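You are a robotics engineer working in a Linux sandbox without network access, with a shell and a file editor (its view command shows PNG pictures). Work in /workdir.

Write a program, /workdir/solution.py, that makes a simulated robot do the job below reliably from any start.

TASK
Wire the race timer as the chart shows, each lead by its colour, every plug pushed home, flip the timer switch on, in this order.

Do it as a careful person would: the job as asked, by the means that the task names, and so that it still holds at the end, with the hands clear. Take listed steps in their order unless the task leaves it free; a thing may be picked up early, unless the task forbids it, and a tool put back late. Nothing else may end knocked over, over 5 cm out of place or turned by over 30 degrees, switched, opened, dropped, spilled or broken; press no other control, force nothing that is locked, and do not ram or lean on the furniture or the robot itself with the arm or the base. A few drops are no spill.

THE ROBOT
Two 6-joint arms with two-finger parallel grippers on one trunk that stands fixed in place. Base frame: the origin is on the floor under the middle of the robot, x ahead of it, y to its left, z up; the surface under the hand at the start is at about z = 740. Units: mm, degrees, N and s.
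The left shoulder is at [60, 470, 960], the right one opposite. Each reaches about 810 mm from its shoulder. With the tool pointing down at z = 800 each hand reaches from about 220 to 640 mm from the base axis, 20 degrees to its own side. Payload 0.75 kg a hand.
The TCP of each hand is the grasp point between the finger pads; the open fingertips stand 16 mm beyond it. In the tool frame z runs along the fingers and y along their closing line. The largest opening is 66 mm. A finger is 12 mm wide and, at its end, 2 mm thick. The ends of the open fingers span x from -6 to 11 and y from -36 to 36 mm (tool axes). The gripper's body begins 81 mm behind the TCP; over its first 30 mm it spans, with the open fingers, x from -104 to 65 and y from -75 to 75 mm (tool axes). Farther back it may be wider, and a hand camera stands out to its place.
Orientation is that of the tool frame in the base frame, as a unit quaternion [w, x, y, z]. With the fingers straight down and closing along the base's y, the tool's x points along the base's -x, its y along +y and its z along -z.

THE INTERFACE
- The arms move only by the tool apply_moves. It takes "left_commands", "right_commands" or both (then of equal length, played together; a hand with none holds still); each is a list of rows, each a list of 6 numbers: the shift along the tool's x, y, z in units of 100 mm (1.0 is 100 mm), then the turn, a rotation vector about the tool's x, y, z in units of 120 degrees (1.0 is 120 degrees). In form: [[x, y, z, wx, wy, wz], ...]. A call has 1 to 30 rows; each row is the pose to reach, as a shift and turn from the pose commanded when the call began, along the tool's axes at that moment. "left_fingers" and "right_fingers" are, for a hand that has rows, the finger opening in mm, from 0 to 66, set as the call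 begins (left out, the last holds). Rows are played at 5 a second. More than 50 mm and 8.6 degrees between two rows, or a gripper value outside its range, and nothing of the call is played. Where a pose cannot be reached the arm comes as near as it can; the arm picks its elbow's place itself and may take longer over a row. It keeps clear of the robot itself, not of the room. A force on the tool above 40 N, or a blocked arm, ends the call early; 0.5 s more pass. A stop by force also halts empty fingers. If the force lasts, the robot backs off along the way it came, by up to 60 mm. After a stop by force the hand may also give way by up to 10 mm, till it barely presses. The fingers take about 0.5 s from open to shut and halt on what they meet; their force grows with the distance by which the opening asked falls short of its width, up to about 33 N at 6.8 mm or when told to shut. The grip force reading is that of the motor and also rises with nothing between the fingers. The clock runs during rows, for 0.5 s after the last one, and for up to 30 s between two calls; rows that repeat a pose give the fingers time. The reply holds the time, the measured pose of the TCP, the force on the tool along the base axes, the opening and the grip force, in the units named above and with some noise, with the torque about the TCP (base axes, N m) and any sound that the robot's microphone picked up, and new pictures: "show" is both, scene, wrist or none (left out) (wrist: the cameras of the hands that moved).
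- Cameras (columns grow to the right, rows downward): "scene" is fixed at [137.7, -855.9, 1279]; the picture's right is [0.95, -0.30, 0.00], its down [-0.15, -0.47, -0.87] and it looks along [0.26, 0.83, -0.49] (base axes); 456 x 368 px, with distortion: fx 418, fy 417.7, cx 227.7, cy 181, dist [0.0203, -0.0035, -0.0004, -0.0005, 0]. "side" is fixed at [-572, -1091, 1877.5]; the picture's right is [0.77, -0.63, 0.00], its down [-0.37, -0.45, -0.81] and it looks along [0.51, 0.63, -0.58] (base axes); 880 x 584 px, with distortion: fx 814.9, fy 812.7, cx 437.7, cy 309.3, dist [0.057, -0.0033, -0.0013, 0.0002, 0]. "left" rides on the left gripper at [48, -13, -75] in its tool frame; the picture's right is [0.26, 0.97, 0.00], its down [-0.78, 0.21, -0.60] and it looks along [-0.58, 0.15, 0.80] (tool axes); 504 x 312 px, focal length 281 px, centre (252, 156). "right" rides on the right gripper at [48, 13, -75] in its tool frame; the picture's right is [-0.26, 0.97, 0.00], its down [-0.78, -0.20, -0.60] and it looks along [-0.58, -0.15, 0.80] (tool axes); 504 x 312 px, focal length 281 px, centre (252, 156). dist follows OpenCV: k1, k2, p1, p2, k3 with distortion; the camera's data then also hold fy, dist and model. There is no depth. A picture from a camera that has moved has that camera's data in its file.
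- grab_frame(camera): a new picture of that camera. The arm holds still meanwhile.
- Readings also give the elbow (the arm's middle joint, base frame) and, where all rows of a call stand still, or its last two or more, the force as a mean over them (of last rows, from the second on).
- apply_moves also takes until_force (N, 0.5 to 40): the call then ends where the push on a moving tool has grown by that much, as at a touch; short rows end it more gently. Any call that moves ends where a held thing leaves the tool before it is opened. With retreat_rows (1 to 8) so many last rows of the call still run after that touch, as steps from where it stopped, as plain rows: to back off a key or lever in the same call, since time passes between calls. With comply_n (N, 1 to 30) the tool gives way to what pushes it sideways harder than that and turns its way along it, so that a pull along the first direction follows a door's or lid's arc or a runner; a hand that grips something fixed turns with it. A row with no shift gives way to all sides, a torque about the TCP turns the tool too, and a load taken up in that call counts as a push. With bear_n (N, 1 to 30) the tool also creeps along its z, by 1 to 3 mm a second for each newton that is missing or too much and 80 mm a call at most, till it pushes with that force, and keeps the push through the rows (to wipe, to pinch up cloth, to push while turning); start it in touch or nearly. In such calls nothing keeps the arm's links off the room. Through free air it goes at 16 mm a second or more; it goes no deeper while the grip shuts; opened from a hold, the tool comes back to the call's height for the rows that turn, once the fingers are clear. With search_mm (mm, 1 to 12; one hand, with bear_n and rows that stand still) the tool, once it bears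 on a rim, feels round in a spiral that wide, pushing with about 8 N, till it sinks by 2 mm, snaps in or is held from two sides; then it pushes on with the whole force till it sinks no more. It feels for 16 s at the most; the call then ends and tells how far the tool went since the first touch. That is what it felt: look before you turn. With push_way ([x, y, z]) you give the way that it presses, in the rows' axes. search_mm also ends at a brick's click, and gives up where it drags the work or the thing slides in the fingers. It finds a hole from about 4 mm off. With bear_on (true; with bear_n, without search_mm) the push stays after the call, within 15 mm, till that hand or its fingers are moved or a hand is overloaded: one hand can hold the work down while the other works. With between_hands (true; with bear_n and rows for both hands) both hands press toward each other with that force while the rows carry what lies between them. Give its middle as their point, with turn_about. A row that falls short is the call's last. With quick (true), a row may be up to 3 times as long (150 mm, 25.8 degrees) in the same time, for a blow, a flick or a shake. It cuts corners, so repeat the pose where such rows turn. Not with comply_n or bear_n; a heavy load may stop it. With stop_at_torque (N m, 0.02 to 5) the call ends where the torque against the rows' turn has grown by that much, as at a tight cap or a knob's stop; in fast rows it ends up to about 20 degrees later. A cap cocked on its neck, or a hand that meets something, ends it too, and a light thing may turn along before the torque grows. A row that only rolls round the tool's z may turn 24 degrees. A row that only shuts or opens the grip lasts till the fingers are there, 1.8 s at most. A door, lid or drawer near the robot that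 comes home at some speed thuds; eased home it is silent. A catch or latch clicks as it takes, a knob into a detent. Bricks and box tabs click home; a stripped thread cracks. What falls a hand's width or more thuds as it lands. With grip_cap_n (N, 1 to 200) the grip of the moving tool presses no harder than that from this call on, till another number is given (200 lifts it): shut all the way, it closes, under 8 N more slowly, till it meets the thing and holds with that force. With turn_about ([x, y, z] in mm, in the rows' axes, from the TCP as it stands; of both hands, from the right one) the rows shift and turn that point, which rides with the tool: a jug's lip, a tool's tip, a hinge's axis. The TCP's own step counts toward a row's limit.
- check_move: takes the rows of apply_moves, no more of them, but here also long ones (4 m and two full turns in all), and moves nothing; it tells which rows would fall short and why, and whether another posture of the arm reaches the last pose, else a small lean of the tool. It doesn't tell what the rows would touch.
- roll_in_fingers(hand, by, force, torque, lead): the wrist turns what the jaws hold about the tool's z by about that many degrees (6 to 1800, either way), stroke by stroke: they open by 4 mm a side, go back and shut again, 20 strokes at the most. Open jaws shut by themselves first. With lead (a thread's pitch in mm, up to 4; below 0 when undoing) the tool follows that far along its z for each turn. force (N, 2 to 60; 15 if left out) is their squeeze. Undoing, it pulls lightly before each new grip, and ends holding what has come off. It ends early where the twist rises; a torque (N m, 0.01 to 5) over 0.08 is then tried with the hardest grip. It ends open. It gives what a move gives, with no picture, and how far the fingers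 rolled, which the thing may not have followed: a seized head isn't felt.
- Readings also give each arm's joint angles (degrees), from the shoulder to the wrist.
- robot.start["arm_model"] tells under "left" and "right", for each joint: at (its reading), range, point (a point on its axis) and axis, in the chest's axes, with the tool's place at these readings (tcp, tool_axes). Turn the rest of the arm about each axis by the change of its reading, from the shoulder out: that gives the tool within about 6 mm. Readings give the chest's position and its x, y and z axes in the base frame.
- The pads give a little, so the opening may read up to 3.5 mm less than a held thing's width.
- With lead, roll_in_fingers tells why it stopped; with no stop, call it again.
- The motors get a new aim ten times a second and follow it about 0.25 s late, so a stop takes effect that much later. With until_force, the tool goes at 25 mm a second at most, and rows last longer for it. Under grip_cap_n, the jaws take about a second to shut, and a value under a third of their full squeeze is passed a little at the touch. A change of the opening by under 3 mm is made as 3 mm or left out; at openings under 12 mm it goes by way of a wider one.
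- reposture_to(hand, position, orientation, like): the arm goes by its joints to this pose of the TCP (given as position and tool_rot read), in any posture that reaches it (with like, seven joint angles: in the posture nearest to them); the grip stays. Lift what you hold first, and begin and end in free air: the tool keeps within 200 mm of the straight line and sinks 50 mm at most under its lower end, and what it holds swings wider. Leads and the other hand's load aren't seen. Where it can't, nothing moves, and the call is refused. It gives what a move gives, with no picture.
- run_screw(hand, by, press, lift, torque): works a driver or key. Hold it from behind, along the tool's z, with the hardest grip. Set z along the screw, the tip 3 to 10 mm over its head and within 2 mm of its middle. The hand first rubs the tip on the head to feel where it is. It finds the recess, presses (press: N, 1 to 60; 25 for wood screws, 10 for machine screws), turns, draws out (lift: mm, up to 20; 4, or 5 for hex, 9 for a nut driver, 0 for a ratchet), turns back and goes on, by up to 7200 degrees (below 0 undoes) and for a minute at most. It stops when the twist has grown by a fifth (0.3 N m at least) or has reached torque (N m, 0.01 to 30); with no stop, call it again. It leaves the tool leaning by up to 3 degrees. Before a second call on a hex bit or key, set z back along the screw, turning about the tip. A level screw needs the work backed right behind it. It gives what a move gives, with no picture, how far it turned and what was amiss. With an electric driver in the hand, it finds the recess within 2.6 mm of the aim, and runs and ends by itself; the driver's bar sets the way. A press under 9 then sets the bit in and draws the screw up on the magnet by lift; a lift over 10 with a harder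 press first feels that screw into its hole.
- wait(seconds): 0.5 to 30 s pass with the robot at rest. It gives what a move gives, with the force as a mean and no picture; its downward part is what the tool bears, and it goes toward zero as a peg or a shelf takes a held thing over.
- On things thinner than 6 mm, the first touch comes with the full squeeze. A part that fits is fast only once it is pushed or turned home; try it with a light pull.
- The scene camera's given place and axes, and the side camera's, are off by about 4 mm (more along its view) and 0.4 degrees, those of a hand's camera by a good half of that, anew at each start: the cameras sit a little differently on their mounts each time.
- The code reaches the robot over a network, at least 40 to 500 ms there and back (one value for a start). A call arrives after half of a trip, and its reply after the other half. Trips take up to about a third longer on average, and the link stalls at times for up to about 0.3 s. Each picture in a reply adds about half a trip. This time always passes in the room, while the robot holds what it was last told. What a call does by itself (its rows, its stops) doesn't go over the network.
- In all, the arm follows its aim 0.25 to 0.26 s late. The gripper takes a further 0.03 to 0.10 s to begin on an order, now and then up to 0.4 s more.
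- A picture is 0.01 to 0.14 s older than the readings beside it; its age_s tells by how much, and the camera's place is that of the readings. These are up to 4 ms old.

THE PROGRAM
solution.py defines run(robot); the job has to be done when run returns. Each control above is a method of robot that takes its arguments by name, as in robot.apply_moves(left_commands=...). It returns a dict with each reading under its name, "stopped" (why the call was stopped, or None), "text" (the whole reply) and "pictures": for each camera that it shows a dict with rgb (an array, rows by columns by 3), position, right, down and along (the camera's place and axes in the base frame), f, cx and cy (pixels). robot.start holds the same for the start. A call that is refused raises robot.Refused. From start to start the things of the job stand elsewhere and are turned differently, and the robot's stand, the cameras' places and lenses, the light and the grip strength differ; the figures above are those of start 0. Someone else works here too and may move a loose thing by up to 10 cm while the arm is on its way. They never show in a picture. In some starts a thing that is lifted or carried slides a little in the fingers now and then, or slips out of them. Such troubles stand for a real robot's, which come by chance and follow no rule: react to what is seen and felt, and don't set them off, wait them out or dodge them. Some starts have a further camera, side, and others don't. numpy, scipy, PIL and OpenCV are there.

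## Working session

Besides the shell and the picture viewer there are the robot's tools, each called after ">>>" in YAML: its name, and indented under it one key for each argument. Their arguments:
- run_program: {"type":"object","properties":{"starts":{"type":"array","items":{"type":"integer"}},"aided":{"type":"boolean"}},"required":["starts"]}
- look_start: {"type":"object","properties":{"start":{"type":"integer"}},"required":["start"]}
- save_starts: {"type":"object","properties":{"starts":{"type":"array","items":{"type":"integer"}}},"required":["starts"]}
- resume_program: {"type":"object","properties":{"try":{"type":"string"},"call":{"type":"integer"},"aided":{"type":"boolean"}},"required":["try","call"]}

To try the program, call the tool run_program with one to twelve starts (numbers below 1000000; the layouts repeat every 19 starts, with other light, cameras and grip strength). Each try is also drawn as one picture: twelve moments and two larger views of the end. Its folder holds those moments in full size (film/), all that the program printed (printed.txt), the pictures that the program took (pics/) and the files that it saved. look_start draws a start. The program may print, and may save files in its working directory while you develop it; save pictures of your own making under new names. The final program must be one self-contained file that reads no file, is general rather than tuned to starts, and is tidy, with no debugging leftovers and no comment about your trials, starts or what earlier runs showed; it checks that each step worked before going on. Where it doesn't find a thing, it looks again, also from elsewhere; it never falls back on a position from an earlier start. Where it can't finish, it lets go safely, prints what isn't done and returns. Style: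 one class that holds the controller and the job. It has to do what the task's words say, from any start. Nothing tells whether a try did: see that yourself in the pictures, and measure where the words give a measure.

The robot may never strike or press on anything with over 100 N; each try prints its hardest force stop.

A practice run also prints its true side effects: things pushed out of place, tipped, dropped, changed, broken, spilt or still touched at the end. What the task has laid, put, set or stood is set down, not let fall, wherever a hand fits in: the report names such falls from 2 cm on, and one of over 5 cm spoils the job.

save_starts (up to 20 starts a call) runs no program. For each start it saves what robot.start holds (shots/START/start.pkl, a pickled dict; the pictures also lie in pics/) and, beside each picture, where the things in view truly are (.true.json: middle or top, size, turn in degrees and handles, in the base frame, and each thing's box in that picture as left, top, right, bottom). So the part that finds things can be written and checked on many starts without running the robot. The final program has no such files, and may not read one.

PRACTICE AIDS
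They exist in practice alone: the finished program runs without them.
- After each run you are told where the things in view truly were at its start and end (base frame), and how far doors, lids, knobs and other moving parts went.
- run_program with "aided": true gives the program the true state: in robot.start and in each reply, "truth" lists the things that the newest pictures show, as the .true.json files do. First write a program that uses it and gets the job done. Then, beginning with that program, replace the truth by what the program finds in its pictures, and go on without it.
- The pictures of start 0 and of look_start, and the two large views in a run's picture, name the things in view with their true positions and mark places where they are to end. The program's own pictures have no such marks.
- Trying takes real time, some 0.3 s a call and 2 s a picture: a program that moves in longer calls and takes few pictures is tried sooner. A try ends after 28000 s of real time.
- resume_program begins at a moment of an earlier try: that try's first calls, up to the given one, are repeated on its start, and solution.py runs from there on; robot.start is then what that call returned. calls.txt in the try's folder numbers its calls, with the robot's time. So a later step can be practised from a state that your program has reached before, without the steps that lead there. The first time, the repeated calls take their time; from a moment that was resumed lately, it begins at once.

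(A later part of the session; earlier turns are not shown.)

```bash
cd /workdir; cat parts/a_geo.py parts/b_see.py
```

```text
"""Wire the race timer as its chart shows, then switch it on.

Everything is planned in the frame of the row of boxes: the origin lies on the table, in the
plane of the sockets; x points into the sockets, y to the robot's left and z up.
Lengths are in mm and angles in degrees. A pose is a 4 x 4 matrix.
"""
import contextlib
import itertools
import math
import re

import cv2
import numpy as np
from scipy import ndimage
from scipy.spatial import KDTree
from scipy.spatial.transform import Rotation

HANDS = ("left", "right")
SIDE = {"left": 1.0, "right": -1.0}
TABLE_HEIGHT = 740.0

# The boxes as (colour, middle y, width), their common height, depth and edge radius.
BOXES = (("yellow", 269.3, 60.0), ("black", 174.9, 70.0), ("white", 0.0, 210.0),
         ("grey", -174.3, 89.8), ("green", -293.3, 89.0))
BOX_FOOT, BOX_HEIGHT, BOX_DEPTH, BOX_RADIUS = 1.1, 69.7, 70.0, 4.0
SOCKET_HEIGHT = 40.0
# Each socket as (y, colour of the lead that the chart draws to it).
SOCKETS = {
    "gate box": (269.4, "yellow"), "battery": (174.9, "black"), "timer power": (80.0, "black"),
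    "timer gate": (40.0, "yellow"), "timer lane 1": (0.0, "red"), "timer lane 2": (-40.0, "blue"),
    "timer screen": (-80.0, "grey"), "screen": (-174.5, "grey"),
    "finish lane 1": (-273.8, "red"), "finish lane 2": (-313.3, "blue"),
}
# The switch's knob: its x, the y at which it is on, and the height at which a fingertip passes the box's top.
SWITCH_X, SWITCH_ON, SWITCH_HEIGHT = 48.0, -62.0, 73.0
# Half width and half height of the hole that takes each lead's plug.
HOLES = {"yellow": (2.0, 2.0), "red": (2.0, 2.0), "blue": (2.0, 2.0),
         "black": (2.9, 2.9), "grey": (7.0, 2.7)}

# Outlines of the two fingers in the left hand's picture, by opening; the right is its mirror.
FINGER_OUTLINES = {
    12: ([(0, 145), (50, 101), (122, 116), (241, 86), (243, 104), (178, 312), (0, 312)],
         [(276, 96), (268, 118), (277, 312), (504, 312), (504, 200), (417, 181)]),
    30: ([(0, 88), (50, 92), (92, 101), (216, 80), (215, 102), (130, 312), (0, 312)],
         [(300, 102), (290, 125), (310, 312), (504, 312), (504, 200), (470, 194)]),
    66: ([(0, 76), (50, 74), (100, 71), (163, 67), (162, 95), (30, 312), (0, 312)],
         [(346, 113), (334, 135), (375, 312), (504, 312), (504, 192), (470, 175)]),
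}


# ---------------------------------------------------------------- poses

def turn(vector):
    """Rotation matrix (or matrices) of a rotation vector in degrees."""
    return Rotation.from_rotvec(vector, degrees=True).as_matrix()


def pose(position=(0, 0, 0), axes=np.eye(3)):
    matrix = np.zeros(np.broadcast_shapes(np.shape(position)[:-1], np.shape(axes)[:-2]) + (4, 4))
    matrix[..., :3, :3], matrix[..., :3, 3], matrix[..., 3, 3] = axes, position, 1
    return matrix


def inverse(matrix):
    return pose(-matrix[:3, :3].T @ matrix[:3, 3], matrix[:3, :3].T)


def place(matrix, points):
    return np.asarray(points, float) @ matrix[:3, :3].T + matrix[:3, 3]


def nudge(matrix, step):
    """Shift a pose by step[:3] and turn it about its own origin by step[3:], in outer axes."""
    return pose(matrix[:3, 3] + step[:3], turn(step[3:6]) @ matrix[:3, :3])


def offset(start, end):
    """The step for which nudge(start, step) is end."""
    rotation = Rotation.from_matrix(end[:3, :3] @ start[:3, :3].T)
    return np.r_[end[:3, 3] - start[:3, 3], rotation.as_rotvec(degrees=True)]


def shifted(matrix, x=0.0, y=0.0, z=0.0):
    return pose(matrix[:3, 3] + (x, y, z), matrix[:3, :3])


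def about(axis, angle):
    """Rotation matrix (or matrices) about x, y or z (0, 1 or 2)."""
    first, second = (axis + 1) % 3, (axis + 2) % 3
    matrix = np.zeros(np.shape(angle) + (3, 3))
    matrix[..., axis, axis] = 1
    matrix[..., first, first] = matrix[..., second, second] = np.cos(np.radians(angle))
    matrix[..., second, first] = np.sin(np.radians(angle))
    matrix[..., first, second] = -matrix[..., second, first]
    return matrix


def heading_pose(position, heading, pitch=0.0, roll=0.0):
    """A pose whose x points along the heading, dipping by the pitch."""
    return pose(position, about(2, heading) @ about(1, pitch) @ about(0, roll))


def tool_pose(position, heading, tilt):
    """The tool with its fingers leaning from straight down toward the heading."""
    return heading_pose(position, heading, 180.0 - tilt)


def heading_of(matrix):
    return np.degrees(np.arctan2(matrix[1, 0], matrix[0, 0]))


def unit(vector):
    return np.asarray(vector, float) / max(np.linalg.norm(vector), 1e-9)


def wrap(angle):
    return (angle + 180.0) % 360.0 - 180.0


def lever(axes, arms):
    """Steps (as columns) of a pose for one degree about each axis, at the given arms from them."""
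    return np.vstack([np.radians(np.cross(axes, arms).T), np.transpose(axes)])


# ---------------------------------------------------------------- the arm and the hand

# The joints here are: swivel, lean of the upper arm, bend of the elbow, and the wrist's roll, bend and roll.
UPPER_ARM, FOREARM, WRIST_TO_TOOL = 305.9, 300.0, 200.0
JOINT_RANGES = np.array([(-120, 120), (-60, 81), (8, 160), (-120, 120), (8, 126), (-175, 175)], float)
# The joints' stiffness in N m a degree, and how many degrees their friction lets them trail.
JOINT_STIFFNESS = np.array([1.18, 4.8, 4.9, 1.0, 2.3, 0.5])
JOINT_LAG = np.array([0.25, 0.5, 0.6, 0.4, 0.4, 0.4])
# The rear and front corner of a fingertip in the tool's x, and its place in the tool's z.
TIP_REAR, TIP_FRONT, TIP_DEPTH = 8.2, -1.5, 16.0
# What the hand must keep clear of, as (low, high): the boxes, the switch, the track and the chart.
OBSTACLES = np.array([((0, -340, -50), (70, 301, 70)), ((40, -72, 0), (56, -38, 84)),
                      ((66, -390, -50), (170, 385, 132)), ((170, -330, -50), (400, 330, 450))], float)
# The robot's own base plate, in the base frame.
BASE_PLATE = np.array([((-400, -700, 600), (186, 700, 834))], float)


def forward(shoulder, angles):
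    """The tool's pose in the base frame, and a point on and the axis of each joint."""
    swivel = about(2, angles[0])
    upper = swivel @ about(1, angles[1])
    fore = upper @ about(1, angles[2])
    rolled = fore @ about(2, angles[3])
    axes = rolled @ about(1, angles[4]) @ about(2, angles[5])
    elbow = shoulder + UPPER_ARM * upper[:, 2]
    wrist = elbow + FOREARM * fore[:, 2]
    return (pose(wrist + WRIST_TO_TOOL * axes[:, 2], axes),
            np.array([shoulder, shoulder, elbow, wrist, wrist, wrist]),
            np.array([swivel[:, 2], upper[:, 1], fore[:, 1], fore[:, 2], rolled[:, 1], axes[:, 2]]))


def backward(shoulder, tool):
    """The joint angles for tool poses in the base frame; out of reach, the arm is stretched toward them."""
    x, y, z = np.moveaxis(tool[..., :3, 3] - WRIST_TO_TOOL * tool[..., :3, 2] - shoulder, -1, 0)
    cosine = (x * x + y * y + z * z - UPPER_ARM ** 2 - FOREARM ** 2) / (2 * UPPER_ARM * FOREARM)
    bend = np.arccos(np.clip(cosine, -1, 1))
    lean = np.arctan2(np.hypot(x, y), z) - np.arctan2(FOREARM * np.sin(bend), UPPER_ARM + FOREARM * np.cos(bend))
    swivel = np.arctan2(y, x)
    wrist = about(1, -np.degrees(lean + bend)) @ about(2, -np.degrees(swivel)) @ tool[..., :3, :3]
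    x, y, z = np.moveaxis(wrist[..., 2], -1, 0)
    return np.degrees(np.stack([swivel, lean, bend, np.arctan2(y, x), np.arctan2(np.hypot(x, y), z),
                                np.arctan2(wrist[..., 2, 1], -wrist[..., 2, 0])], -1))


def joint_room(angles):
    """How far the joints stay from the ends of their ranges; the upper arm's degrees count double."""
    room = np.minimum(angles - JOINT_RANGES[:, 0], JOINT_RANGES[:, 1] - angles)
    return (room * (1, 2, 1, 1, 1, 1)).min(-1)


def joint_loads(tool, points, axes):
    """Rough torque of the arm's own weight on each joint, in N m."""
    middles = np.array([(points[1] + points[2]) / 2, (points[2] + points[4]) / 2, place(tool, (3, 0, -120))])
    weights = np.array([8.0, 8.0, 9.0]) * (np.arange(6)[:, None] <= (1, 2, 5))
    moments = weights @ middles - weights.sum(1, keepdims=True) * points
    return (moments[:, 0] * axes[:, 1] - moments[:, 1] * axes[:, 0]) / 1000.0


def lag_band(shoulder, angles):
    """The least and most that the joints' aims lead them by; the upper arm trails more when it lifts."""
    least = -JOINT_LAG
    least[1] = min(least[1], 0.19 * (3 - joint_loads(*forward(shoulder, angles))[1]))
    return least, JOINT_LAG


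def hand_points(opening):
    """Points on the hand's surface, in the tool frame."""
    sections = ((TIP_DEPTH, TIP_FRONT, TIP_REAR, 2), (0, -4.5, 11, 9), (-25, -9, 16, 14),
                (-50, -14, 20, 18), (-81, -20, 20, 25))
    points = [(x, opening / 2 + thickness, z) for z, *ends, thickness in sections for x in ends]
    points += [(x, y, -81) for x in (-20, 20) for y in (0, 55, 75)]
    points += [(65, 0, -75), (65, 28, -75), (45, 28, -70), (-104, 0, -81), (-104, 35, -81), (-60, 35, -81)]
    return np.vstack([points, np.multiply(points, (1, -1, 1))])


def hand_clearance(blocks, tool, opening):
    """The least distance from the hand to any block, for one or many poses; below zero inside one."""
    points = np.float32(tool[..., :3, :3] @ hand_points(opening).T + tool[..., :3, 3:])
    gaps = (np.maximum(low - points, points - high) for low, high in np.float32(blocks)[..., None])
    return np.min([(np.linalg.norm(np.maximum(gap, 0), axis=-2) + np.minimum(gap.max(-2), 0)).min(-1)
                   for gap in gaps], 0)


# ---------------------------------------------------------------- pictures

def ramp(values, low, high):
    return np.clip((values - low) / (high - low), 0, 1)


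def make_view(picture):
    """A picture with its camera's lens and its pose as given, in the base frame."""
    axes = Rotation.from_matrix(np.transpose([picture["right"], picture["down"], picture["along"]]))
    rgb = np.ascontiguousarray(picture["rgb"])
    return {"pose": pose(picture["position"], axes.as_matrix()), "rgb": rgb,
            "f": np.array([picture["f"], picture.get("fy", picture["f"])]),
            "centre": np.array([picture["cx"], picture["cy"]]) - 0.5, "dist": picture.get("dist"),
            "even": cv2.GaussianBlur(16 * np.sqrt(rgb.astype(np.float32) + 4), (0, 0), 0.7),
            "hidden": np.zeros(rgb.shape[:2], bool)}


def project(view, points, camera=None):
    camera = view["pose"] if camera is None else camera
    local = (np.asarray(points, float) - camera[:3, 3]) @ camera[:3, :3]
    flat = local[..., :2] / np.maximum(local[..., 2:], 1.0)
    if view["dist"] is not None:
        k1, k2, p1, p2 = view["dist"][:4]
        x, y = flat[..., 0], flat[..., 1]
        r = np.minimum(x * x + y * y, 2.0)
        gain = 1 + k1 * r + k2 * r * r
        flat = np.stack([x * gain + 2 * p1 * x * y + p2 * (r + 2 * x * x),
                         y * gain + p1 * (r + 2 * y * y) + 2 * p2 * x * y], -1)
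    return flat * view["f"] + view["centre"]


def in_sight(view, pixels, border=3):
    """Which pixels lie in the picture and are not hidden by the robot's own hand."""
    height, width = view["hidden"].shape
    column, row = np.moveaxis(np.round(np.clip(pixels, -1e4, 1e4)).astype(int), -1, 0)
    inside = (column >= border) & (column < width - border) & (row >= border) & (row < height - border)
    return inside & ~view["hidden"][np.clip(row, 0, height - 1), np.clip(column, 0, width - 1)]


def sample(image, pixels):
    """The image's values at any array of (column, row) places."""
    flat = pixels.reshape(-1, 2).astype(np.float32)
    padded = np.vstack([flat, np.zeros((512 - len(flat) % 512, 2), np.float32)]).reshape(-1, 512, 2)
    values = cv2.remap(image, padded, None, cv2.INTER_LINEAR, borderMode=cv2.BORDER_REPLICATE)
    return values.reshape((-1,) + image.shape[2:])[:len(flat)].reshape(pixels.shape[:-1] + image.shape[2:])


def finger_mask(hand, opening, shape, margin, shift=np.zeros(3)):
    """The pixels that the fingers hide from a camera that sits off its place by shift, in its own axes."""
    mask, shift = np.zeros(shape, np.uint8), shift * (SIDE[hand], 1, 1)
    openings = sorted(FINGER_OUTLINES)
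    for finger in (0, 1):
        outlines = np.array([FINGER_OUTLINES[known][finger] for known in openings], float)
        outline = np.apply_along_axis(lambda values: np.interp(opening, openings, values), 0, outlines)
        depth = np.interp(outline[:, 1:], (100, 312), (95, 50))
        outline += ((outline - (252, 156)) * shift[2] - 281 * shift[:2]) / depth
        cv2.fillPoly(mask, [np.round(outline).astype(np.int32)], 1)
    mask = cv2.dilate(mask, cv2.getStructuringElement(cv2.MORPH_ELLIPSE, (2 * margin + 1,) * 2)) > 0
    return mask if hand == "left" else mask[:, ::-1].copy()


def block_edges(low, high, radius, eye, spacing):
    """Points on the edges of a rounded block that the eye sees, their tangents and weights."""
    points, tangents, weights = [], [], []
    for along in range(3):
        first, second = (along + 1) % 3, (along + 2) % 3
        span = high[along] - low[along] - 2.4 * radius
        count = max(2, int(span / spacing))
        for side_1, side_2 in ((-1, -1), (-1, 1), (1, -1), (1, 1)):
            line = np.zeros((count, 3))
            line[:, along] = low[along] + 1.2 * radius + span * (np.arange(count) + 0.5) / count
            line[:, first] = high[first] - radius if side_1 > 0 else low[first] + radius
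            line[:, second] = high[second] - radius if side_2 > 0 else low[second] + radius
            sight = eye - line[0]
            sees_1, sees_2 = side_1 * sight[first] > radius, side_2 * sight[second] > radius
            if not (sees_1 or sees_2):
                continue
            normal = np.zeros(3)
            if sees_1 and sees_2:
                normal[[first, second]] = side_1, side_2
            else:
                sign = side_1 * side_2 * (1 if sees_1 else -1)
                normal[[first, second]] = -sign * sight[second], sign * sight[first]
            points.append(line + radius * normal / np.linalg.norm(normal))
            tangents.append(np.tile(np.eye(3)[along], (count, 1)))
            weights.append(np.full(count, 0.5 if sees_1 and sees_2 else 1.0))
    return np.vstack(points), np.vstack(tangents), np.concatenate(weights)


def behind_block(points, eye, low, high):
    rays = np.where(np.abs(points - eye) < 1e-9, 1e-9, points - eye)
    one, other = (low - eye) / rays, (high - eye) / rays
    enter, leave = np.minimum(one, other).max(-1), np.maximum(one, other).min(-1)
    return (enter < leave) & (enter < 1) & (leave > 0)


def edge_normals(view, points, tangents, camera=None):
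    pixels = project(view, points, camera)
    along = project(view, points + 0.5 * tangents, camera) - pixels
    along /= np.linalg.norm(along, axis=1, keepdims=True) + 1e-9
    return pixels, np.c_[-along[:, 1], along[:, 0]]


def find_edges(view, pixels, normals, reach):
    """The clearest edge within reach across each pixel: where it is, and its contrast."""
    steps = np.arange(-reach - 1, reach + 1.01, 0.5)
    across = pixels[:, None] + normals[:, None] * steps[:, None]
    along = np.c_[normals[:, 1], -normals[:, 0]][:, None]
    profile = sum(sample(view["even"], across + along * side) for side in (-1.5, 0, 1.5)) / 3
    slope, steps = np.linalg.norm(profile[:, 2:] - profile[:, :-2], axis=2), steps[1:-1]
    merit = np.minimum(slope, 25 + 0.2 * slope) * np.exp(-0.5 * (steps / reach) ** 2)
    merit[:, 1:-1] *= (slope[:, 1:-1] >= slope[:, 2:]) & (slope[:, 1:-1] >= slope[:, :-2])
    merit[:, [0, -1]] = 0
    rows, best = np.arange(len(pixels)), np.clip(merit.argmax(1), 1, len(steps) - 2)
    distance = steps[best] + 0.5 * peak(slope[rows, best - 1], slope[rows, best], slope[rows, best + 1])
    found = pixels + normals * distance[:, None]
    return found, slope[rows, best] * ((merit[rows, best] > 2.5) & in_sight(view, found))


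def edge_maps(image, seen, faint, clear, blur):
    """How much each pixel lies on an edge, for normals that are 15 degrees apart from the row's direction on."""
    right, down = cv2.Sobel(image, -1, 1, 0) / 8, cv2.Sobel(image, -1, 0, 1) / 8
    total, excess, mixed = [part.sum(2) / 2 for part in (right ** 2 + down ** 2, right ** 2 - down ** 2, 2 * right * down)]
    maps = []
    for angle in np.arange(12) * np.pi / 6:
        swing = excess * math.cos(angle) + mixed * math.sin(angle)
        edge = ramp(np.sqrt(abs(total + swing)) - 1.5 * np.sqrt(abs(total - swing)), faint, clear) * np.float32(seen)
        maps.append(cv2.GaussianBlur(cv2.dilate(edge, np.ones((3, 3), np.uint8)), (0, 0), blur))
    return np.array(maps)


def peak(before, top, after):
    """Place of the peak of a parabola through three neighbouring values."""
    return 0.5 * np.clip((before - after) / np.minimum(before - 2 * top + after, -1e-9), -1, 1)


def robust_fit(residuals, weights, scale, values, information):
    """Values that keep weighted residuals small, outliers aside, against a prior centred on zero."""
    for _ in range(4):
        errors = residuals(values)
        jacobian = np.transpose([(residuals(values + change) - errors) / 1e-3
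                                 for change in 1e-3 * np.eye(len(values))])
        trust = weights ** 2 / (1 + (errors / scale) ** 2)
        gained = jacobian.T @ (jacobian * trust[:, None])
        values = values - np.linalg.solve(gained + information,
                                          jacobian.T @ (trust * errors) + information @ values)
    return values, gained, residuals(values)


def fit_mount(view):
    """How far a hand's camera sits from its given place, by the open fingertips; the view is in tool axes."""
    corners = np.array([(11.2, 42.2, 0), (TIP_REAR, 35, 15.7), (TIP_REAR, 33, 15.7),
                        (TIP_FRONT, 33, 15.7), (-4.5, 33, 0)])
    lines = [corners[[first, first + 1]] * (1, side, 1) for side in (-1, 1) for first in (0, 2, 3)]
    points = np.vstack([np.linspace(*line, 12)[2:-2] for line in lines])
    tangents = np.repeat([unit(line[1] - line[0]) for line in lines], 8, axis=0)
    normals = edge_normals(view, points, tangents)[1]
    shifts = np.reshape(np.meshgrid(*[np.arange(-9.0, 9.1)] * 3), (3, -1)).T
    pixels = project(view, points - shifts[:, None])
    grey = cv2.GaussianBlur(view["even"].mean(2), (0, 0), 1.0)
    contrast = np.abs(sample(grey, pixels + 1.5 * normals) - sample(grey, pixels - 1.5 * normals))
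    shift = shifts[np.minimum(contrast, 30).mean(1).argmax()]
    for reach in (4, 2, 2):
        found, contrast = find_edges(view, project(view, points - shift), normals, reach)
        shift = robust_fit(lambda values: ((project(view, points - values) - found) * normals).sum(1),
                           np.minimum(1, contrast / 10), 0.3 * reach, shift, np.eye(3) / 9)[0]
    return shift


# ---------------------------------------------------------------- finding the boxes

def box_bounds():
    return [(np.array([0, y - width / 2, BOX_FOOT]), np.array([BOX_DEPTH, y + width / 2, BOX_HEIGHT]))
            for _, y, width in BOXES]


def socket_place(name):
    return np.array([0.0, SOCKETS[name][0], SOCKET_HEIGHT])


def box_edges(camera, spacing):
    eye, bounds, parts = camera[:3, 3], box_bounds(), []
    for index, (low, high) in enumerate(bounds):
        points, tangents, weights = block_edges(low, high, BOX_RADIUS, eye, spacing)
        seen = (points - eye) @ camera[:3, 2] > 30
        for other in bounds[:index] + bounds[index + 1:]:
            seen &= ~behind_block(points, eye, *other)
        parts.append((points[seen], tangents[seen], (weights * np.where(points[:, 2] < 5, 0.6, 1))[seen]))
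    return [np.concatenate(part) for part in zip(*parts)]


def find_hole(view, camera, name, reach):
    """The pixel of an empty socket within reach (mm) of where the camera pose puts it, or None."""
    middle, colour = socket_place(name), SOCKETS[name][1]
    sight = middle - camera[:3, 3]
    distance = np.linalg.norm(sight)
    half_width, half_height = HOLES[colour]
    if sight[0] < 0.3 * distance or distance > 330 or sight @ camera[:3, 2] < 30:
        return None
    zoom = 4
    columns, rows, slack = int((half_width + 2.5) * zoom), int((half_height + 2.5) * zoom), int(reach * zoom)
    y, z = np.meshgrid(np.arange(-columns - slack, columns + slack + 1) / zoom,
                       np.arange(-rows - slack, rows + slack + 1) / zoom)
    face = sample(view["rgb"].astype(np.float32).mean(2),
                  project(view, middle + np.stack([0 * y, y, z], -1), camera))
    y, z = y[slack:-slack, slack:-slack], z[slack:-slack, slack:-slack]
    outside = (np.maximum(abs(y) - half_width, abs(z) - half_height) if colour == "grey"
               else np.hypot(y, z) - half_width)
    light = (outside > 0) & (outside < 0.8) if name == "battery" else outside > 0
    pattern = cv2.GaussianBlur(light.astype(np.float32), (0, 0), 0.8 * zoom * distance / view["f"][0])
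    match = cv2.matchTemplate(face, pattern, cv2.TM_CCOEFF_NORMED)
    _, likeness, _, (column, row) = cv2.minMaxLoc(match)
    if likeness < 0.7 or not (0 < column < 2 * slack and 0 < row < 2 * slack):
        return None
    middle = middle + np.array([0, column + peak(*match[row, column - 1:column + 2]) - slack,
                                row + peak(*match[row - 1:row + 2, column]) - slack]) / zoom
    corners = [(0, a * half_width, b * half_height) for a in (-1, 1) for b in (-1, 1)]
    return project(view, middle, camera) if in_sight(view, project(view, middle + corners, camera)).all() else None


def face_marks(view):
    """Points on the boxes' plain lower fronts, and for each box a map of where the picture looks like that."""
    colours = colour_maps(view["rgb"])
    soft = cv2.GaussianBlur(view["even"], (0, 0), 1.0)
    busy = np.hypot(cv2.Sobel(soft, -1, 1, 0), cv2.Sobel(soft, -1, 0, 1)).max(2) / 8
    plain = 1 - ramp(cv2.dilate(busy, np.ones((3, 3), np.uint8)), 2, 6)
    colours["white"] = colours["grey"] = 1 - np.max([colours[name] for name in ("black", "yellow", "green")], 0)
    maps = np.array([(2 * plain * colours[colour] - 1) * ~view["hidden"] for colour, _, _ in BOXES])
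    marks = np.array([(0, y + side, z, index) for index, (_, y, width) in enumerate(BOXES)
                      for side in np.arange(12 - width / 2, width / 2 - 10, 12) for z in (12, 21, 30)])
    return marks[:, :3], marks[:, 3].astype(int), maps


def search_boxes(view, spread, count):
    """The likeliest steps of the camera, of up to spread degrees, that lay the boxes on the picture."""
    camera = view["pose"]
    edges = edge_maps(cv2.GaussianBlur(view["even"], (0, 0), 1.0), ~view["hidden"], 0, 12, 1.5)
    points, tangents, _ = box_edges(camera, 10)
    normals = edge_normals(view, points, tangents)[1]
    slants = np.round(np.arctan2(normals[:, 1], normals[:, 0]) / np.pi * 12).astype(int) % 12
    marks, boxes, faces = face_marks(view)
    maps = np.pad(np.vstack([edges, 0.5 * faces]), ((0, 0), (1, 1), (1, 1)))
    points, kinds = np.vstack([points, marks]), np.r_[slants, len(edges) + boxes]
    near = (np.abs(project(view, points) - view["centre"]) < view["centre"] + 50).all(1)
    local = place(inverse(camera), points[near]).astype(np.float32)
    grid = np.arange(-spread, spread + 0.1, 0.7)
    turns = np.reshape(np.meshgrid(grid, grid, np.arange(-4, 5) * spread / 6), (3, -1)).T
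    depths, scores = np.array([0.0, -1.2, 1.2, -2.4, 2.4]) * spread, []
    for depth in depths:
        turned = (local - np.float32([0, 0, depth])) @ turn(turns).astype(np.float32)
        pixels = np.round(turned[..., :2] / turned[..., 2:] * view["f"] + view["centre"]).astype(int) + 1
        scores.append(maps[kinds[near], np.clip(pixels[..., 1], 0, maps.shape[1] - 1),
                           np.clip(pixels[..., 0], 0, maps.shape[2] - 1)].sum(1))
    depths, scores, steps = depths[np.argmax(scores, 0)], np.max(scores, 0), []
    for _ in range(count):
        best = scores.argmax()
        steps.append(np.r_[camera[:3, 2] * depths[best], camera[:3, :3] @ turns[best]])
        scores[np.linalg.norm((turns - turns[best])[:, :2], axis=1) < 2.5] = -np.inf
    return steps


def fit_boxes(view, step, covariance, reaches, empty):
    """Correct the camera's pose by the boxes' edges and empty sockets.

    Gives the step from the view's pose, the information gained, how many edge points fit,
    how many were looked for, and the sockets that were found.
    """
    for reach in reaches:
        camera = nudge(view["pose"], step)
        points, tangents, weights = box_edges(camera, 4)
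        pixels, normals = edge_normals(view, points, tangents, camera)
        seen = in_sight(view, pixels)
        points, pixels, normals, weights = points[seen], pixels[seen], normals[seen], weights[seen]
        found, contrast = find_edges(view, pixels, normals, reach)
        holes = {name: find_hole(view, camera, name, 0.7 * reach + 0.5) for name in empty}
        holes = {name: pixel for name, pixel in holes.items() if pixel is not None}
        places = np.reshape([socket_place(name) for name in holes], (-1, 3))
        spots = np.reshape(list(holes.values()), (-1, 2))

        def residuals(values):
            moved = nudge(view["pose"], values)
            return np.r_[((project(view, points, moved) - found) * normals).sum(1),
                         (project(view, places, moved) - spots).ravel()]

        trust = np.r_[0.5 * weights * np.minimum(1, contrast / 10), np.full(spots.size, 4.0)]
        step, gained, errors = robust_fit(residuals, trust, 0.3 * reach, step, np.linalg.inv(covariance))
    fitting = ((np.abs(errors[:len(points)]) < 1.0) & (contrast > 0)).sum()
    return step, gained, fitting, len(points), list(holes)


def colour_maps(rgb):
    """How much each pixel looks like each colour of the job, from 0 to 1."""
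    level = np.log(cv2.GaussianBlur(rgb.astype(np.float32), (0, 0), 0.6) + 12)
    lit = level.mean(2) > np.median(level.mean(2))
    plain = lit & (np.ptp(level, axis=2) < 0.35)
    level = level - np.median(level[plain if plain.any() else lit], axis=0)
    red, green, blue = np.moveaxis(level, -1, 0)
    neutral = 1 - ramp(np.ptp(level, axis=2), 0.25, 0.45)
    return {"red": ramp(red - np.maximum(green, blue), 0.35, 0.65),
            "blue": ramp(blue - red, 0.35, 0.7) * ramp(blue - green, 0.1, 0.25),
            "green": ramp(green - np.maximum(red, blue), 0.2, 0.45),
            "yellow": ramp(green - blue, 0.45, 0.8) * ramp(red - green, -0.1, 0.05),
            "black": ramp(-level.max(2), 0.6, 0.9) * neutral,
            "white": ramp(level.min(2), -0.3, 0.15) * neutral,
            "grey": neutral * (1 - ramp(-level.max(2), 0.8, 1.1))}


def guess_boxes(views, table):
    """The pose of the boxes' frame in the base frame that fits their colours in the views best."""
    spots = {colour: np.array([(x, y + side * width, z) for side in np.linspace(-0.4, 0.4, 5)
                               for x, z in ((0, 15), (0, 45), (12, BOX_HEIGHT), (55, BOX_HEIGHT))])
             for colour, y, width in BOXES}
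    worth = {"yellow": 1.5, "black": 0.5, "white": 0.7, "grey": 0.3, "green": 2.0}
    maps = [colour_maps(view["rgb"]) for view in views]
    best = np.array([520.0, 0.0, 0.0])
    for spans, counts, blur in (((240, 320, 24), (25, 33, 9), 3.0), ((20, 20, 4), (11, 11, 9), 1.5)):
        guesses = best + np.reshape(np.meshgrid(*map(np.linspace, np.negative(spans), spans, counts)), (3, -1)).T
        axes = turn(guesses[:, 2:] * (0, 0, 1))
        origins = np.c_[guesses[:, :2], np.full(len(guesses), table)]
        scores = np.zeros(len(guesses))
        for colour, points in spots.items():
            points = np.einsum("nij,pj->npi", axes, points) + origins[:, None]
            for view, likeness in zip(views, maps):
                pixels = project(view, points)
                values = sample(cv2.GaussianBlur(likeness[colour], (0, 0), blur), pixels)
                scores += view.get("worth", 1.0) * worth[colour] * (values * in_sight(view, pixels)).mean(1)
        best = guesses[scores.argmax()]
    return heading_pose((best[0], best[1], table), best[2]), scores.max()


def find_knob(view):
    """The y of the switch's red knob, or None."""
    ys = np.arange(SWITCH_ON - 16, SWITCH_ON + 32, 0.5)
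    pixels = project(view, np.c_[np.full(len(ys), SWITCH_X - 5), ys, np.full(len(ys), BOX_HEIGHT + 7)])
    red = sample(colour_maps(view["rgb"])["red"], pixels) > 0.5
    return ys[red].mean() if in_sight(view, pixels).all() and 14 < red.sum() < 40 else None
```

```bash
cd /workdir; cat parts/c_plug.py parts/d_cord.py
```

```text
# ---------------------------------------------------------------- finding the plugs

# A plug's frame lies in the middle of its body, x toward its tip and z up.
BODY_LENGTH, BODY_HEIGHT, BODY_RADIUS, SLEEVE_LENGTH = 26.0, 13.0, 2.0, 10.0
# Width of the body and length of the pin of each lead's plugs.
PLUGS = {"yellow": (13.0, 14.0), "red": (13.0, 14.0), "blue": (13.0, 14.0),
         "black": (13.0, 10.0), "grey": (18.0, 9.0)}
VIVID = ("red", "blue", "yellow")
# How far a plug may be from where it is expected: when spotted, under the hand, in the fingers, in a socket.
LYING_SPREADS = np.array([3.0, 3.0, 1.0, 4.0, 4.0, 8.0])
CLOSE_SPREADS = np.array([4.0, 3.5, 0.3, 3.0, 3.0, 4.0])
HELD_SPREADS = np.array([3.5, 0.5, 0.8, 0.5, 2.0, 0.5])
SEATED_SPREADS = np.array([4.0, 0.8, 0.4, 2.0, 2.0, 2.0])
# The part of the table where leads are looked for.
MAP_LOW, MAP_HIGH = np.array([-280, -596]), np.array([280, 596])


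def body_half(colour):
    return np.array([BODY_LENGTH, PLUGS[colour][0], BODY_HEIGHT]) / 2


def tip_of(colour):
    return np.array([BODY_LENGTH / 2 + PLUGS[colour][1], 0, 0])


def lying(plug):
    """The pose of a plug that lies flat on the table."""
    return heading_pose((*plug[:2, 3], BODY_HEIGHT / 2), heading_of(plug))


def hold_pose(tilt, lean=0):
    """The tool in the frame of a plug that it holds, the fingertips level with the plug's underside."""
    tool = tool_pose((0, 0, 0), 0, tilt)
    corner = (0.15 * tilt - 6.7, 0, -BODY_HEIGHT / 2) - place(tool, (TIP_REAR, 0, TIP_DEPTH))
    return heading_pose((0, 0, 10 * abs(math.sin(math.radians(lean)))), 0, 0, lean) @ shifted(tool, *corner)


def plug_at(colour, tip):
    """The pose of a plug that points into the boxes, by the place of its tip."""
    return pose(tip - tip_of(colour))


def home_pose(socket):
    return plug_at(SOCKETS[socket][1], socket_place(socket) + (PLUGS[SOCKETS[socket][1]][1], 0, 0))


def plug_edges(colour, eye):
    """Points on the edges of a plug's body and sleeve that an eye in its frame sees."""
    half = body_half(colour)
    points, tangents, weights = block_edges(-half, half, BODY_RADIUS, eye, 1.0)
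    weights = np.where(weights < 1, 0.3, 1.0)
    side = np.array([0, eye[2], -eye[1]]) / np.hypot(eye[1], eye[2])
    back = np.tile(np.linspace(1.5, SLEEVE_LENGTH - 1, 6), 2)[:, None]
    sleeve = (-half[0] - back) * (1, 0, 0) + side * (3.7 - 0.12 * back) * np.repeat([[1], [-1]], 6, 0)
    seen = ~behind_block(sleeve, eye, -half, half)
    sleeve_reach = np.array([[-half[0] - SLEEVE_LENGTH - 15, -3.9, -3.9], [-half[0] - 0.2, 3.9, 3.9]])
    clear = ~behind_block(points, eye, *sleeve_reach)
    return (np.vstack([points[clear], sleeve[seen]]),
            np.vstack([tangents[clear], np.tile((1.0, 0, 0), (seen.sum(), 1))]),
            np.r_[weights[clear], np.full(seen.sum(), 0.4)])


def search_plug(view, colour, expected, spreads):
    """The shift of a plug, in its own axes, that lays its edges best on the picture's."""
    camera = inverse(expected) @ view["pose"]
    points, tangents, weights = plug_edges(colour, camera[:3, 3])
    weights = weights * np.where(tangents[:, 0] == 1, 1, 2)
    normals = edge_normals(view, points, tangents, camera)[1]
    ranges = [0.8 * np.arange(-int(3 * spread), int(3 * spread) + 1) for spread in spreads]
    shifts = np.reshape(np.meshgrid(*ranges), (3, -1)).T
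    pixels = project(view, points + shifts[:, None], camera)
    soft = cv2.GaussianBlur(view["even"], (0, 0), 0.8)
    contrast = np.linalg.norm(sample(soft, pixels + 1.7 * normals) - sample(soft, pixels - 1.7 * normals), axis=2)
    clearness = np.where(in_sight(view, pixels), ramp(contrast, 2, 30) ** 0.5, 0.3) @ weights / weights.sum()
    return shifts[np.argmax(clearness - 0.008 * ((shifts / spreads) ** 2).sum(1))]


def fit_plug(view, colour, expected, spreads, shift=(0, 0, 0)):
    """A plug's pose by its edges, and the share of its outline that fits.

    A glossy side mirrors the table, so that the body looks narrower than it is: its width is fitted too.
    """
    def marks(values, points):
        swell = np.outer(np.clip(points[:, 1] / 5, -1, 1) * (abs(points[:, 0]) < BODY_LENGTH / 2 - 1), (0, values[6], 0))
        return place(expected @ nudge(np.eye(4), values), points + swell)

    step = np.r_[shift, np.zeros(4)]
    for reach in (4, 3, 2, 2):
        plug = expected @ nudge(np.eye(4), step)
        points, tangents, weights = plug_edges(colour, place(inverse(plug), view["pose"][:3, 3]))
        pixels, normals = edge_normals(view, marks(step, points), tangents @ plug[:3, :3].T)
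        seen = in_sight(view, pixels)
        points, pixels, normals, weights = points[seen], pixels[seen], normals[seen], weights[seen]
        found, contrast = find_edges(view, pixels, normals, reach)
        step, _, errors = robust_fit(lambda values: ((project(view, marks(values, points)) - found) * normals).sum(1),
                                     0.6 * weights * np.minimum(1, contrast / 8), 0.3 * reach,
                                     step, np.diag(np.r_[spreads, 0.4] ** -2))
    outline = weights == 1
    fitting = ((np.abs(errors) < 1.0) & (contrast > 0))[outline].sum() / max(20, outline.sum())
    return expected @ nudge(np.eye(4), step), fitting


def measure_plug(view, colour, expected, spreads):
    """Search for a plug near where it is expected, then fit it."""
    return fit_plug(view, colour, expected, spreads, search_plug(view, colour, expected, spreads[:3]))


def table_map(view, blocks):
    """The table in a view, in cells of 1 mm; blocks hide what is behind them.

    Gives the place of the first cell, which cells are seen, how much each looks like each lead,
    and the edges at the height of a plug's middle and top. Gives None if no table is seen.
    """
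    cells = np.stack(np.meshgrid(*map(np.arange, MAP_LOW, MAP_HIGH, (4, 4)), [0.0], indexing="ij"), -1)[:, :, 0]
    cells, eye = cells + (1.5, 1.5, BODY_HEIGHT / 2), view["pose"][:3, 3]
    seen = in_sight(view, project(view, cells)) & ((cells - eye) @ view["pose"][:3, 2] > 20)
    seen &= np.linalg.norm(cells - eye, axis=2) < min(2 * eye[2], 450)
    for low, high in blocks:
        seen[seen] = ~behind_block(cells[seen], eye, low - 3, high + 3)
    if seen.sum() < 50:
        return None
    window = ndimage.find_objects(np.uint8(seen))[0]
    cells, seen = cells[window], seen[window]

    def grow(image, how=cv2.INTER_LINEAR):
        return cv2.resize(np.float32(image), None, fx=4, fy=4, interpolation=how)

    picture = cv2.GaussianBlur(np.log(view["rgb"] + np.float32(12)), (0, 0), 130 / eye[2])
    levels = [cv2.remap(picture, grow(project(view, cells + (0, 0, rise))), None, cv2.INTER_LINEAR)
              for rise in (0, BODY_HEIGHT / 2 - 0.6)]
    small, bare = cv2.resize(levels[0], None, fx=0.25, fy=0.25, interpolation=cv2.INTER_AREA), seen
    for spread in (10, 6, 4, 3):
        weight = np.float32(bare + 1e-4 * seen)
        table = cv2.GaussianBlur(small * weight[..., None], (0, 0), spread)
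        table /= cv2.GaussianBlur(weight, (0, 0), spread)[..., None] + 1e-9
        bare = seen & ((small - table).min(2) > -0.06)
    red, green, blue = cv2.split(levels[0] - grow(table))
    dark = -(red + green + blue) / 3
    neutral = ramp(np.maximum(abs(blue - red), abs(red - green)), 0.3, 0.2)
    likeness = {"red": ramp(red - np.maximum(green, blue), 0.2, 0.5),
                "blue": ramp(blue - red, 0.3, 0.55),
                "yellow": ramp(green - blue, 0.25, 0.55) * ramp(red - green, -0.15, -0.05),
                "black": ramp(dark, 0.45, 0.8) * neutral,
                "grey": ramp(dark + 3 * (blue - red), 0.1, 0.3) * ramp(dark, 1.1, 0.85) * neutral}
    vivid = np.max([likeness["red"], likeness["blue"], likeness["yellow"], ramp(dark, 0.9, 1.1)], 0)
    rimmed = cv2.morphologyEx(likeness["black"], cv2.MORPH_CLOSE, cv2.getStructuringElement(cv2.MORPH_ELLIPSE, (13, 13)))
    likeness["black"] = rimmed * ramp(dark, 0.05, 0.2)
    likeness["grey"] *= 1 - cv2.dilate(vivid, np.ones((5, 5), np.uint8))
    seen = grow(seen, cv2.INTER_NEAREST)
    return {"corner": cells[0, 0, :2] - 1.5, "seen": seen,
            "likeness": {colour: values * seen for colour, values in likeness.items()},
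            "edges": np.vstack([edge_maps(level - cv2.GaussianBlur(level, (0, 0), 4), seen, 0.008, 0.04, 0.8)
                                for level in levels])}


def plug_pattern(colour):
    """Marks of a plug seen from above, as rows of x, y, weight, and the map that shows the mark.

    Maps 0 and 12 show edges along the plug at the height of its middle and top, 18 those across it, 24 its colour.
    """
    length, width = body_half(colour)[:2] - 0.6
    groups = ((0.30, 12, np.linspace(-10, 10, 6), (-width, width)),
              (0.20, 18, (-length, length), np.linspace(2.5 - width, width - 2.5, 4)),
              (0.12, 0, (-16, -19, -22), (-3.2, 3.2)), (0.12, 0, (-26, -29, -32, -35), (-2.2, 2.2)),
              (0.13, 24, (-9, -3, 3, 9), (2 - width, width - 2)), (0.13, 24, (-17, -21, -25, -29, -33), (0,)),
              (-0.12, 24, (30, 34, 38), (0,)), (-0.12, 24, (-30, -24, 19), (-11, 11)))
    return np.array([(x, y, weight / len(xs) / len(ys), kind) for weight, kind, xs, ys in groups for x in xs for y in ys])


def spot_plugs(table, colour, count):
    """The poses on the table's map that look most like a plug, each with its score."""
    likeness = table["likeness"][colour]
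    cells = 2 * np.argwhere(cv2.blur(likeness, (13, 13))[::2, ::2] > 0.45)
    maps = np.pad(np.vstack([table["edges"], likeness[None]]), ((0, 0), (40, 40), (40, 40)))
    pattern, headings, scores = plug_pattern(colour), np.arange(0, 360, 7.5), []
    for heading in headings:
        rows, columns = 40 + np.round(about(2, heading)[:2, :2] @ pattern[:, :2].T).astype(int)
        kinds = pattern[:, 3].astype(int)
        kinds = np.where(kinds < 24, kinds // 12 * 12 + (kinds - round(heading / 15)) % 12, 24)
        scores.append(maps[kinds, cells[:, :1] + rows, cells[:, 1:] + columns] @ pattern[:, 2])
    headings, scores, spots = headings[np.argmax(scores, 0)], np.max(scores, 0, initial=0), []
    while len(spots) < count and scores.max(initial=0) > 0.6:
        best = scores.argmax()
        spots.append((heading_pose(np.r_[table["corner"] + cells[best], BODY_HEIGHT / 2], headings[best]), scores[best]))
        scores[np.linalg.norm(cells - cells[best], axis=1) < 20] = 0
    return spots


def find_plugs(view, table):
    """The loose plugs in a view, the clearest first, each with its colour, pose and the crowding round it."""
    found, kept = [], []
    for colour in PLUGS:
        for plug, score in spot_plugs(table, colour, 4):
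            plug, fitting = fit_plug(view, colour, plug, LYING_SPREADS)
            found.append({"colour": colour, "pose": plug,
                          "quality": (2 * score + fitting) / 3 - 0.15 * (not wholly_seen(table, plug))})
    for plug in sorted(found, key=lambda plug: -plug["quality"]):
        if plug["quality"] > 0.6 and not any(same_plug(plug, other) for other in kept):
            unclear = (plug["colour"], "grey", "black" if plug["colour"] == "grey" else None)
            others = np.max([values for colour, values in table["likeness"].items() if colour not in unclear], 0)
            reach = PLUGS[plug["colour"]][0] / 2 + 8
            plug["crowding"] = on_map(table, others, plug["pose"], np.arange(-14, 9), np.arange(-reach, reach)).sum() / 40
            kept.append(plug)
    return kept


def on_map(table, image, plug, xs, ys):
    """A map's values on a grid that is given in a plug's frame; zero off the map."""
    grid = place(plug, np.reshape(np.meshgrid(xs, ys, [0]), (3, -1)).T)[:, :2] - table["corner"]
    return ndimage.map_coordinates(image, grid.T, order=0)


def wholly_seen(table, plug):
    return on_map(table, table["seen"], plug, (-28, 0, 22), (-6, 6)).all()


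def same_plug(one, other):
    gap = np.linalg.norm((one["pose"] - other["pose"])[:2, 3])
    return gap < (32 if one["colour"] == other["colour"] else 13)


def unmoved(one, other):
    return np.linalg.norm((one - other)[:2, 3]) < 10 and abs(wrap(heading_of(one) - heading_of(other))) < 20


# ---------------------------------------------------------------- how the cords lie

# A spot is a plug's x, y and heading. A cord is a row of points from one plug's middle to the other's.
CORD_POINTS = 21
# How far apart the plugs of a straight lead are, and how far its loop reaches once it is plugged in.
LENGTHS = {"yellow": 399.0, "red": 428.0, "blue": 428.0, "black": 273.0, "grey": 273.0}
LOOP_REACH = {"yellow": 165.0, "red": 165.0, "blue": 165.0, "black": 138.0, "grey": 138.0}
# The leads in the order of wiring. Each has the socket to be filled first, the hand on whose side
# its other end trails meanwhile, and where its first plug should set out from: x, least and most y.
APPROACHES = {"blue": ("timer lane 2", "right", -140, -70, -20), "red": ("finish lane 1", "left", -185, -80, 80),
              "grey": ("screen", "left", -195, -60, 80), "black": ("timer power", "left", -145, 60, 110),
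              "yellow": ("timer gate", "left", -180, -50, 60)}
# A lead is in the way of what comes nearer to it than this.
NEAR = 36.0
TABLE_LOW, TABLE_HIGH = np.array([-276.0, -600.0]), np.array([315.0, 600.0])
# The heights of a plug's middle while it is carried over the loops, and the most while its lead hangs from it.
CARRY_HEIGHT, HOIST_HEIGHT = 65.0, 465.0


def toward(heading):
    return np.stack([np.cos(np.radians(heading)), np.sin(np.radians(heading))], -1)


def bearing(vectors):
    return np.degrees(np.arctan2(vectors[..., 1], vectors[..., 0]))


def excess(values, allowed, scale):
    """A cost that is zero up to what is allowed, and one at a scale beyond that."""
    return np.maximum(0, (values - allowed) / scale) ** 2


def cheapest(moves):
    return min(moves, key=lambda move: move["cost"], default=None)


def spot_of(plug):
    return np.r_[plug[:2, 3], heading_of(plug)]


def spot_pose(spots, height=BODY_HEIGHT / 2):
    return heading_pose(np.multiply(spots, (1, 1, 0)) + (0, 0, height), np.asarray(spots)[..., 2])


def end_spots(cord):
    """The spots of the plugs at the start and at the end of a cord."""
    return np.c_[cord[[0, -1]], bearing(cord[[0, -1]] - cord[[1, -2]])]


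def resample(path, count, length=np.inf):
    """So many evenly spaced points along a path, or along its first length."""
    arc = np.r_[0, np.cumsum(np.linalg.norm(np.diff(path, axis=0), axis=1) + 1e-6)]
    return np.transpose([np.interp(np.linspace(0, min(length, arc[-1]), count), arc, values) for values in path.T])


def curved_cord(one, other, length):
    """The smooth curve of about the cord's length that joins the rear ends of plugs at two spots."""
    share, handles = np.linspace(0, 1, 43)[:, None], np.linspace(0.2, 2.5, 47)[:, None, None] * length
    curves = ((1 - share) ** 2 * ((1 + 2 * share) * one[:2] - share * handles * toward(one[2]))
              + share ** 2 * ((3 - 2 * share) * other[:2] - (1 - share) * handles * toward(other[2])))
    lengths = np.linalg.norm(np.diff(curves, axis=1), axis=2).sum(1)
    return resample(curves[np.argmin(abs(lengths - length) + 0.007 * abs(handles.ravel() - length))], CORD_POINTS)


def straight_cord(spots, length):
    """The cords that trail straight behind plugs at spots."""
    return spots[..., None, :2] - np.linspace(0, length, CORD_POINTS)[:, None] * toward(spots[..., None, 2])


def winding(cord):
    """Through how many degrees a cord bends in all."""
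    return abs(wrap(np.diff(bearing(np.diff(cord, axis=0))))).sum()


def distance_from(points, cords):
    """For each point of the cords, how far it is from the nearest of the points."""
    return KDTree(points).query(cords)[0]


def loop_depth(colour, points):
    """How deep points lie within the loop that a lead makes once it is plugged in; below zero outside it."""
    low, high = sorted(y for y, wanted in SOCKETS.values() if wanted == colour)
    radius = min((high - low) / 2, 120)
    beyond = radius + np.stack([-points[..., 0] - LOOP_REACH[colour],
                                np.maximum(low - points[..., 1], points[..., 1] - high)], -1)
    return radius - np.linalg.norm(np.maximum(beyond, 0), axis=-1) - np.minimum(beyond.max(-1), 0)


def table_room(points):
    """How far points are from the table's edges and from what stands on it."""
    gaps = [np.linalg.norm(np.maximum(0, np.maximum(low - points, points - high)), axis=-1)
            for low, high in OBSTACLES[..., :2]]
    return np.min(gaps + [np.minimum(points - TABLE_LOW, TABLE_HIGH - points).min(-1)], 0)


def all_lanes(colour):
    """The spots behind which a lead has room to lie straight, and its cords there."""
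    spots = np.array(list(itertools.product(range(-195, 240, 25), range(-550, 551, 20), range(-120, 121, 10))), float)
    cords = straight_cord(spots, LENGTHS[colour])
    roomy = table_room(cords).min(1) > 45
    return spots[roomy], cords[roomy]


def unreadiness(colour, cords):
    """The cost of drawing a lead to its first socket, by the plug at the start of each of the cords."""
    _, hand, x, least, most = APPROACHES[colour]
    near, far = cords[..., 0, :], cords[..., -1, :]
    return (excess(abs(near[..., 0] - x), 15, 20) + excess(abs(far[..., 0] - x), 25, 50)
            + excess(abs(near[..., 1] - (least + most) / 2), (most - least) / 2, 25)
            + excess(SIDE[hand] * (near[..., 1] - far[..., 1]), -0.75 * LENGTHS[colour], 30))


def way_out(spot):
    """Where a plug is once it is drawn back from the boxes."""
    return np.r_[spot[0] if abs(spot[1]) > 420 else min(spot[0], -85), spot[1:]]


def plugging_path(start, socket):
    """The spots that take a plug before a socket; from far off it draws its lead along in front of the loops."""
    out, before = way_out(start), np.array([-92, SOCKETS[socket][0], 0])
    first, hand = APPROACHES[SOCKETS[socket][1]][:2]
    if socket == first and SIDE[hand] * (out[1] - before[1]) > 80:
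        return np.array([out, (out[0], before[1] + 25 * SIDE[hand], -60 * SIDE[hand]), before])
    return np.array([out, (out + before) / 2, before])


def drawn_cord(cord, socket):
    """About how a cord lies once the plug at its start is drawn into a socket."""
    path = np.vstack([home_pose(socket)[:2, 3], (-92, SOCKETS[socket][0]), cord[CORD_POINTS // 3:]])
    return resample(path, CORD_POINTS, LENGTHS[SOCKETS[socket][1]])


def room_needed(colour, cord, sockets):
    """Points on the table that a lead passes or covers while it goes from lying so into the sockets."""
    grid = np.array(list(itertools.product(range(-200, 0, 15), range(-330, 300, 15))), float)
    points = [resample(cord, 40)]
    for socket in sockets:
        points += [resample(plugging_path(end_spots(cord)[0], socket)[:, :2], 20), grid[loop_depth(colour, grid) > 0]]
        cord = drawn_cord(cord, socket)[::-1]
        points += [cord] * (socket != sockets[-1])
    return np.vstack(points)


def hoist_height(colour):
    return min(LENGTHS[colour] + 100, HOIST_HEIGHT)


def laying_arc(colour, lane):
    """The places through which a plug comes down on a lane, so that its hanging lead settles straight behind it."""
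    length, angles = LENGTHS[colour], np.radians([80, 80, 65, 50, 35, 22])
    heights = np.r_[hoist_height(colour), length * np.sin(angles[1:])]
    return np.c_[lane[:2] - np.outer((length + 10) * (1 - np.cos(angles)), toward(lane[2])), heights]


def breaks_in(table, colour):
    """The places on the table's map at which the picture of a vivid lead is cut by something that lies on it."""
    pieces, count = ndimage.label(table["likeness"][colour] > 0.5, np.ones((3, 3)))
    reached = sum((ndimage.distance_transform_edt(pieces != piece) < 22 for piece in range(1, count + 1)
                   if (pieces == piece).sum() > 30), np.zeros(pieces.shape))
    return table["corner"] + np.argwhere((reached > 1) & (table["seen"] > 0))
```

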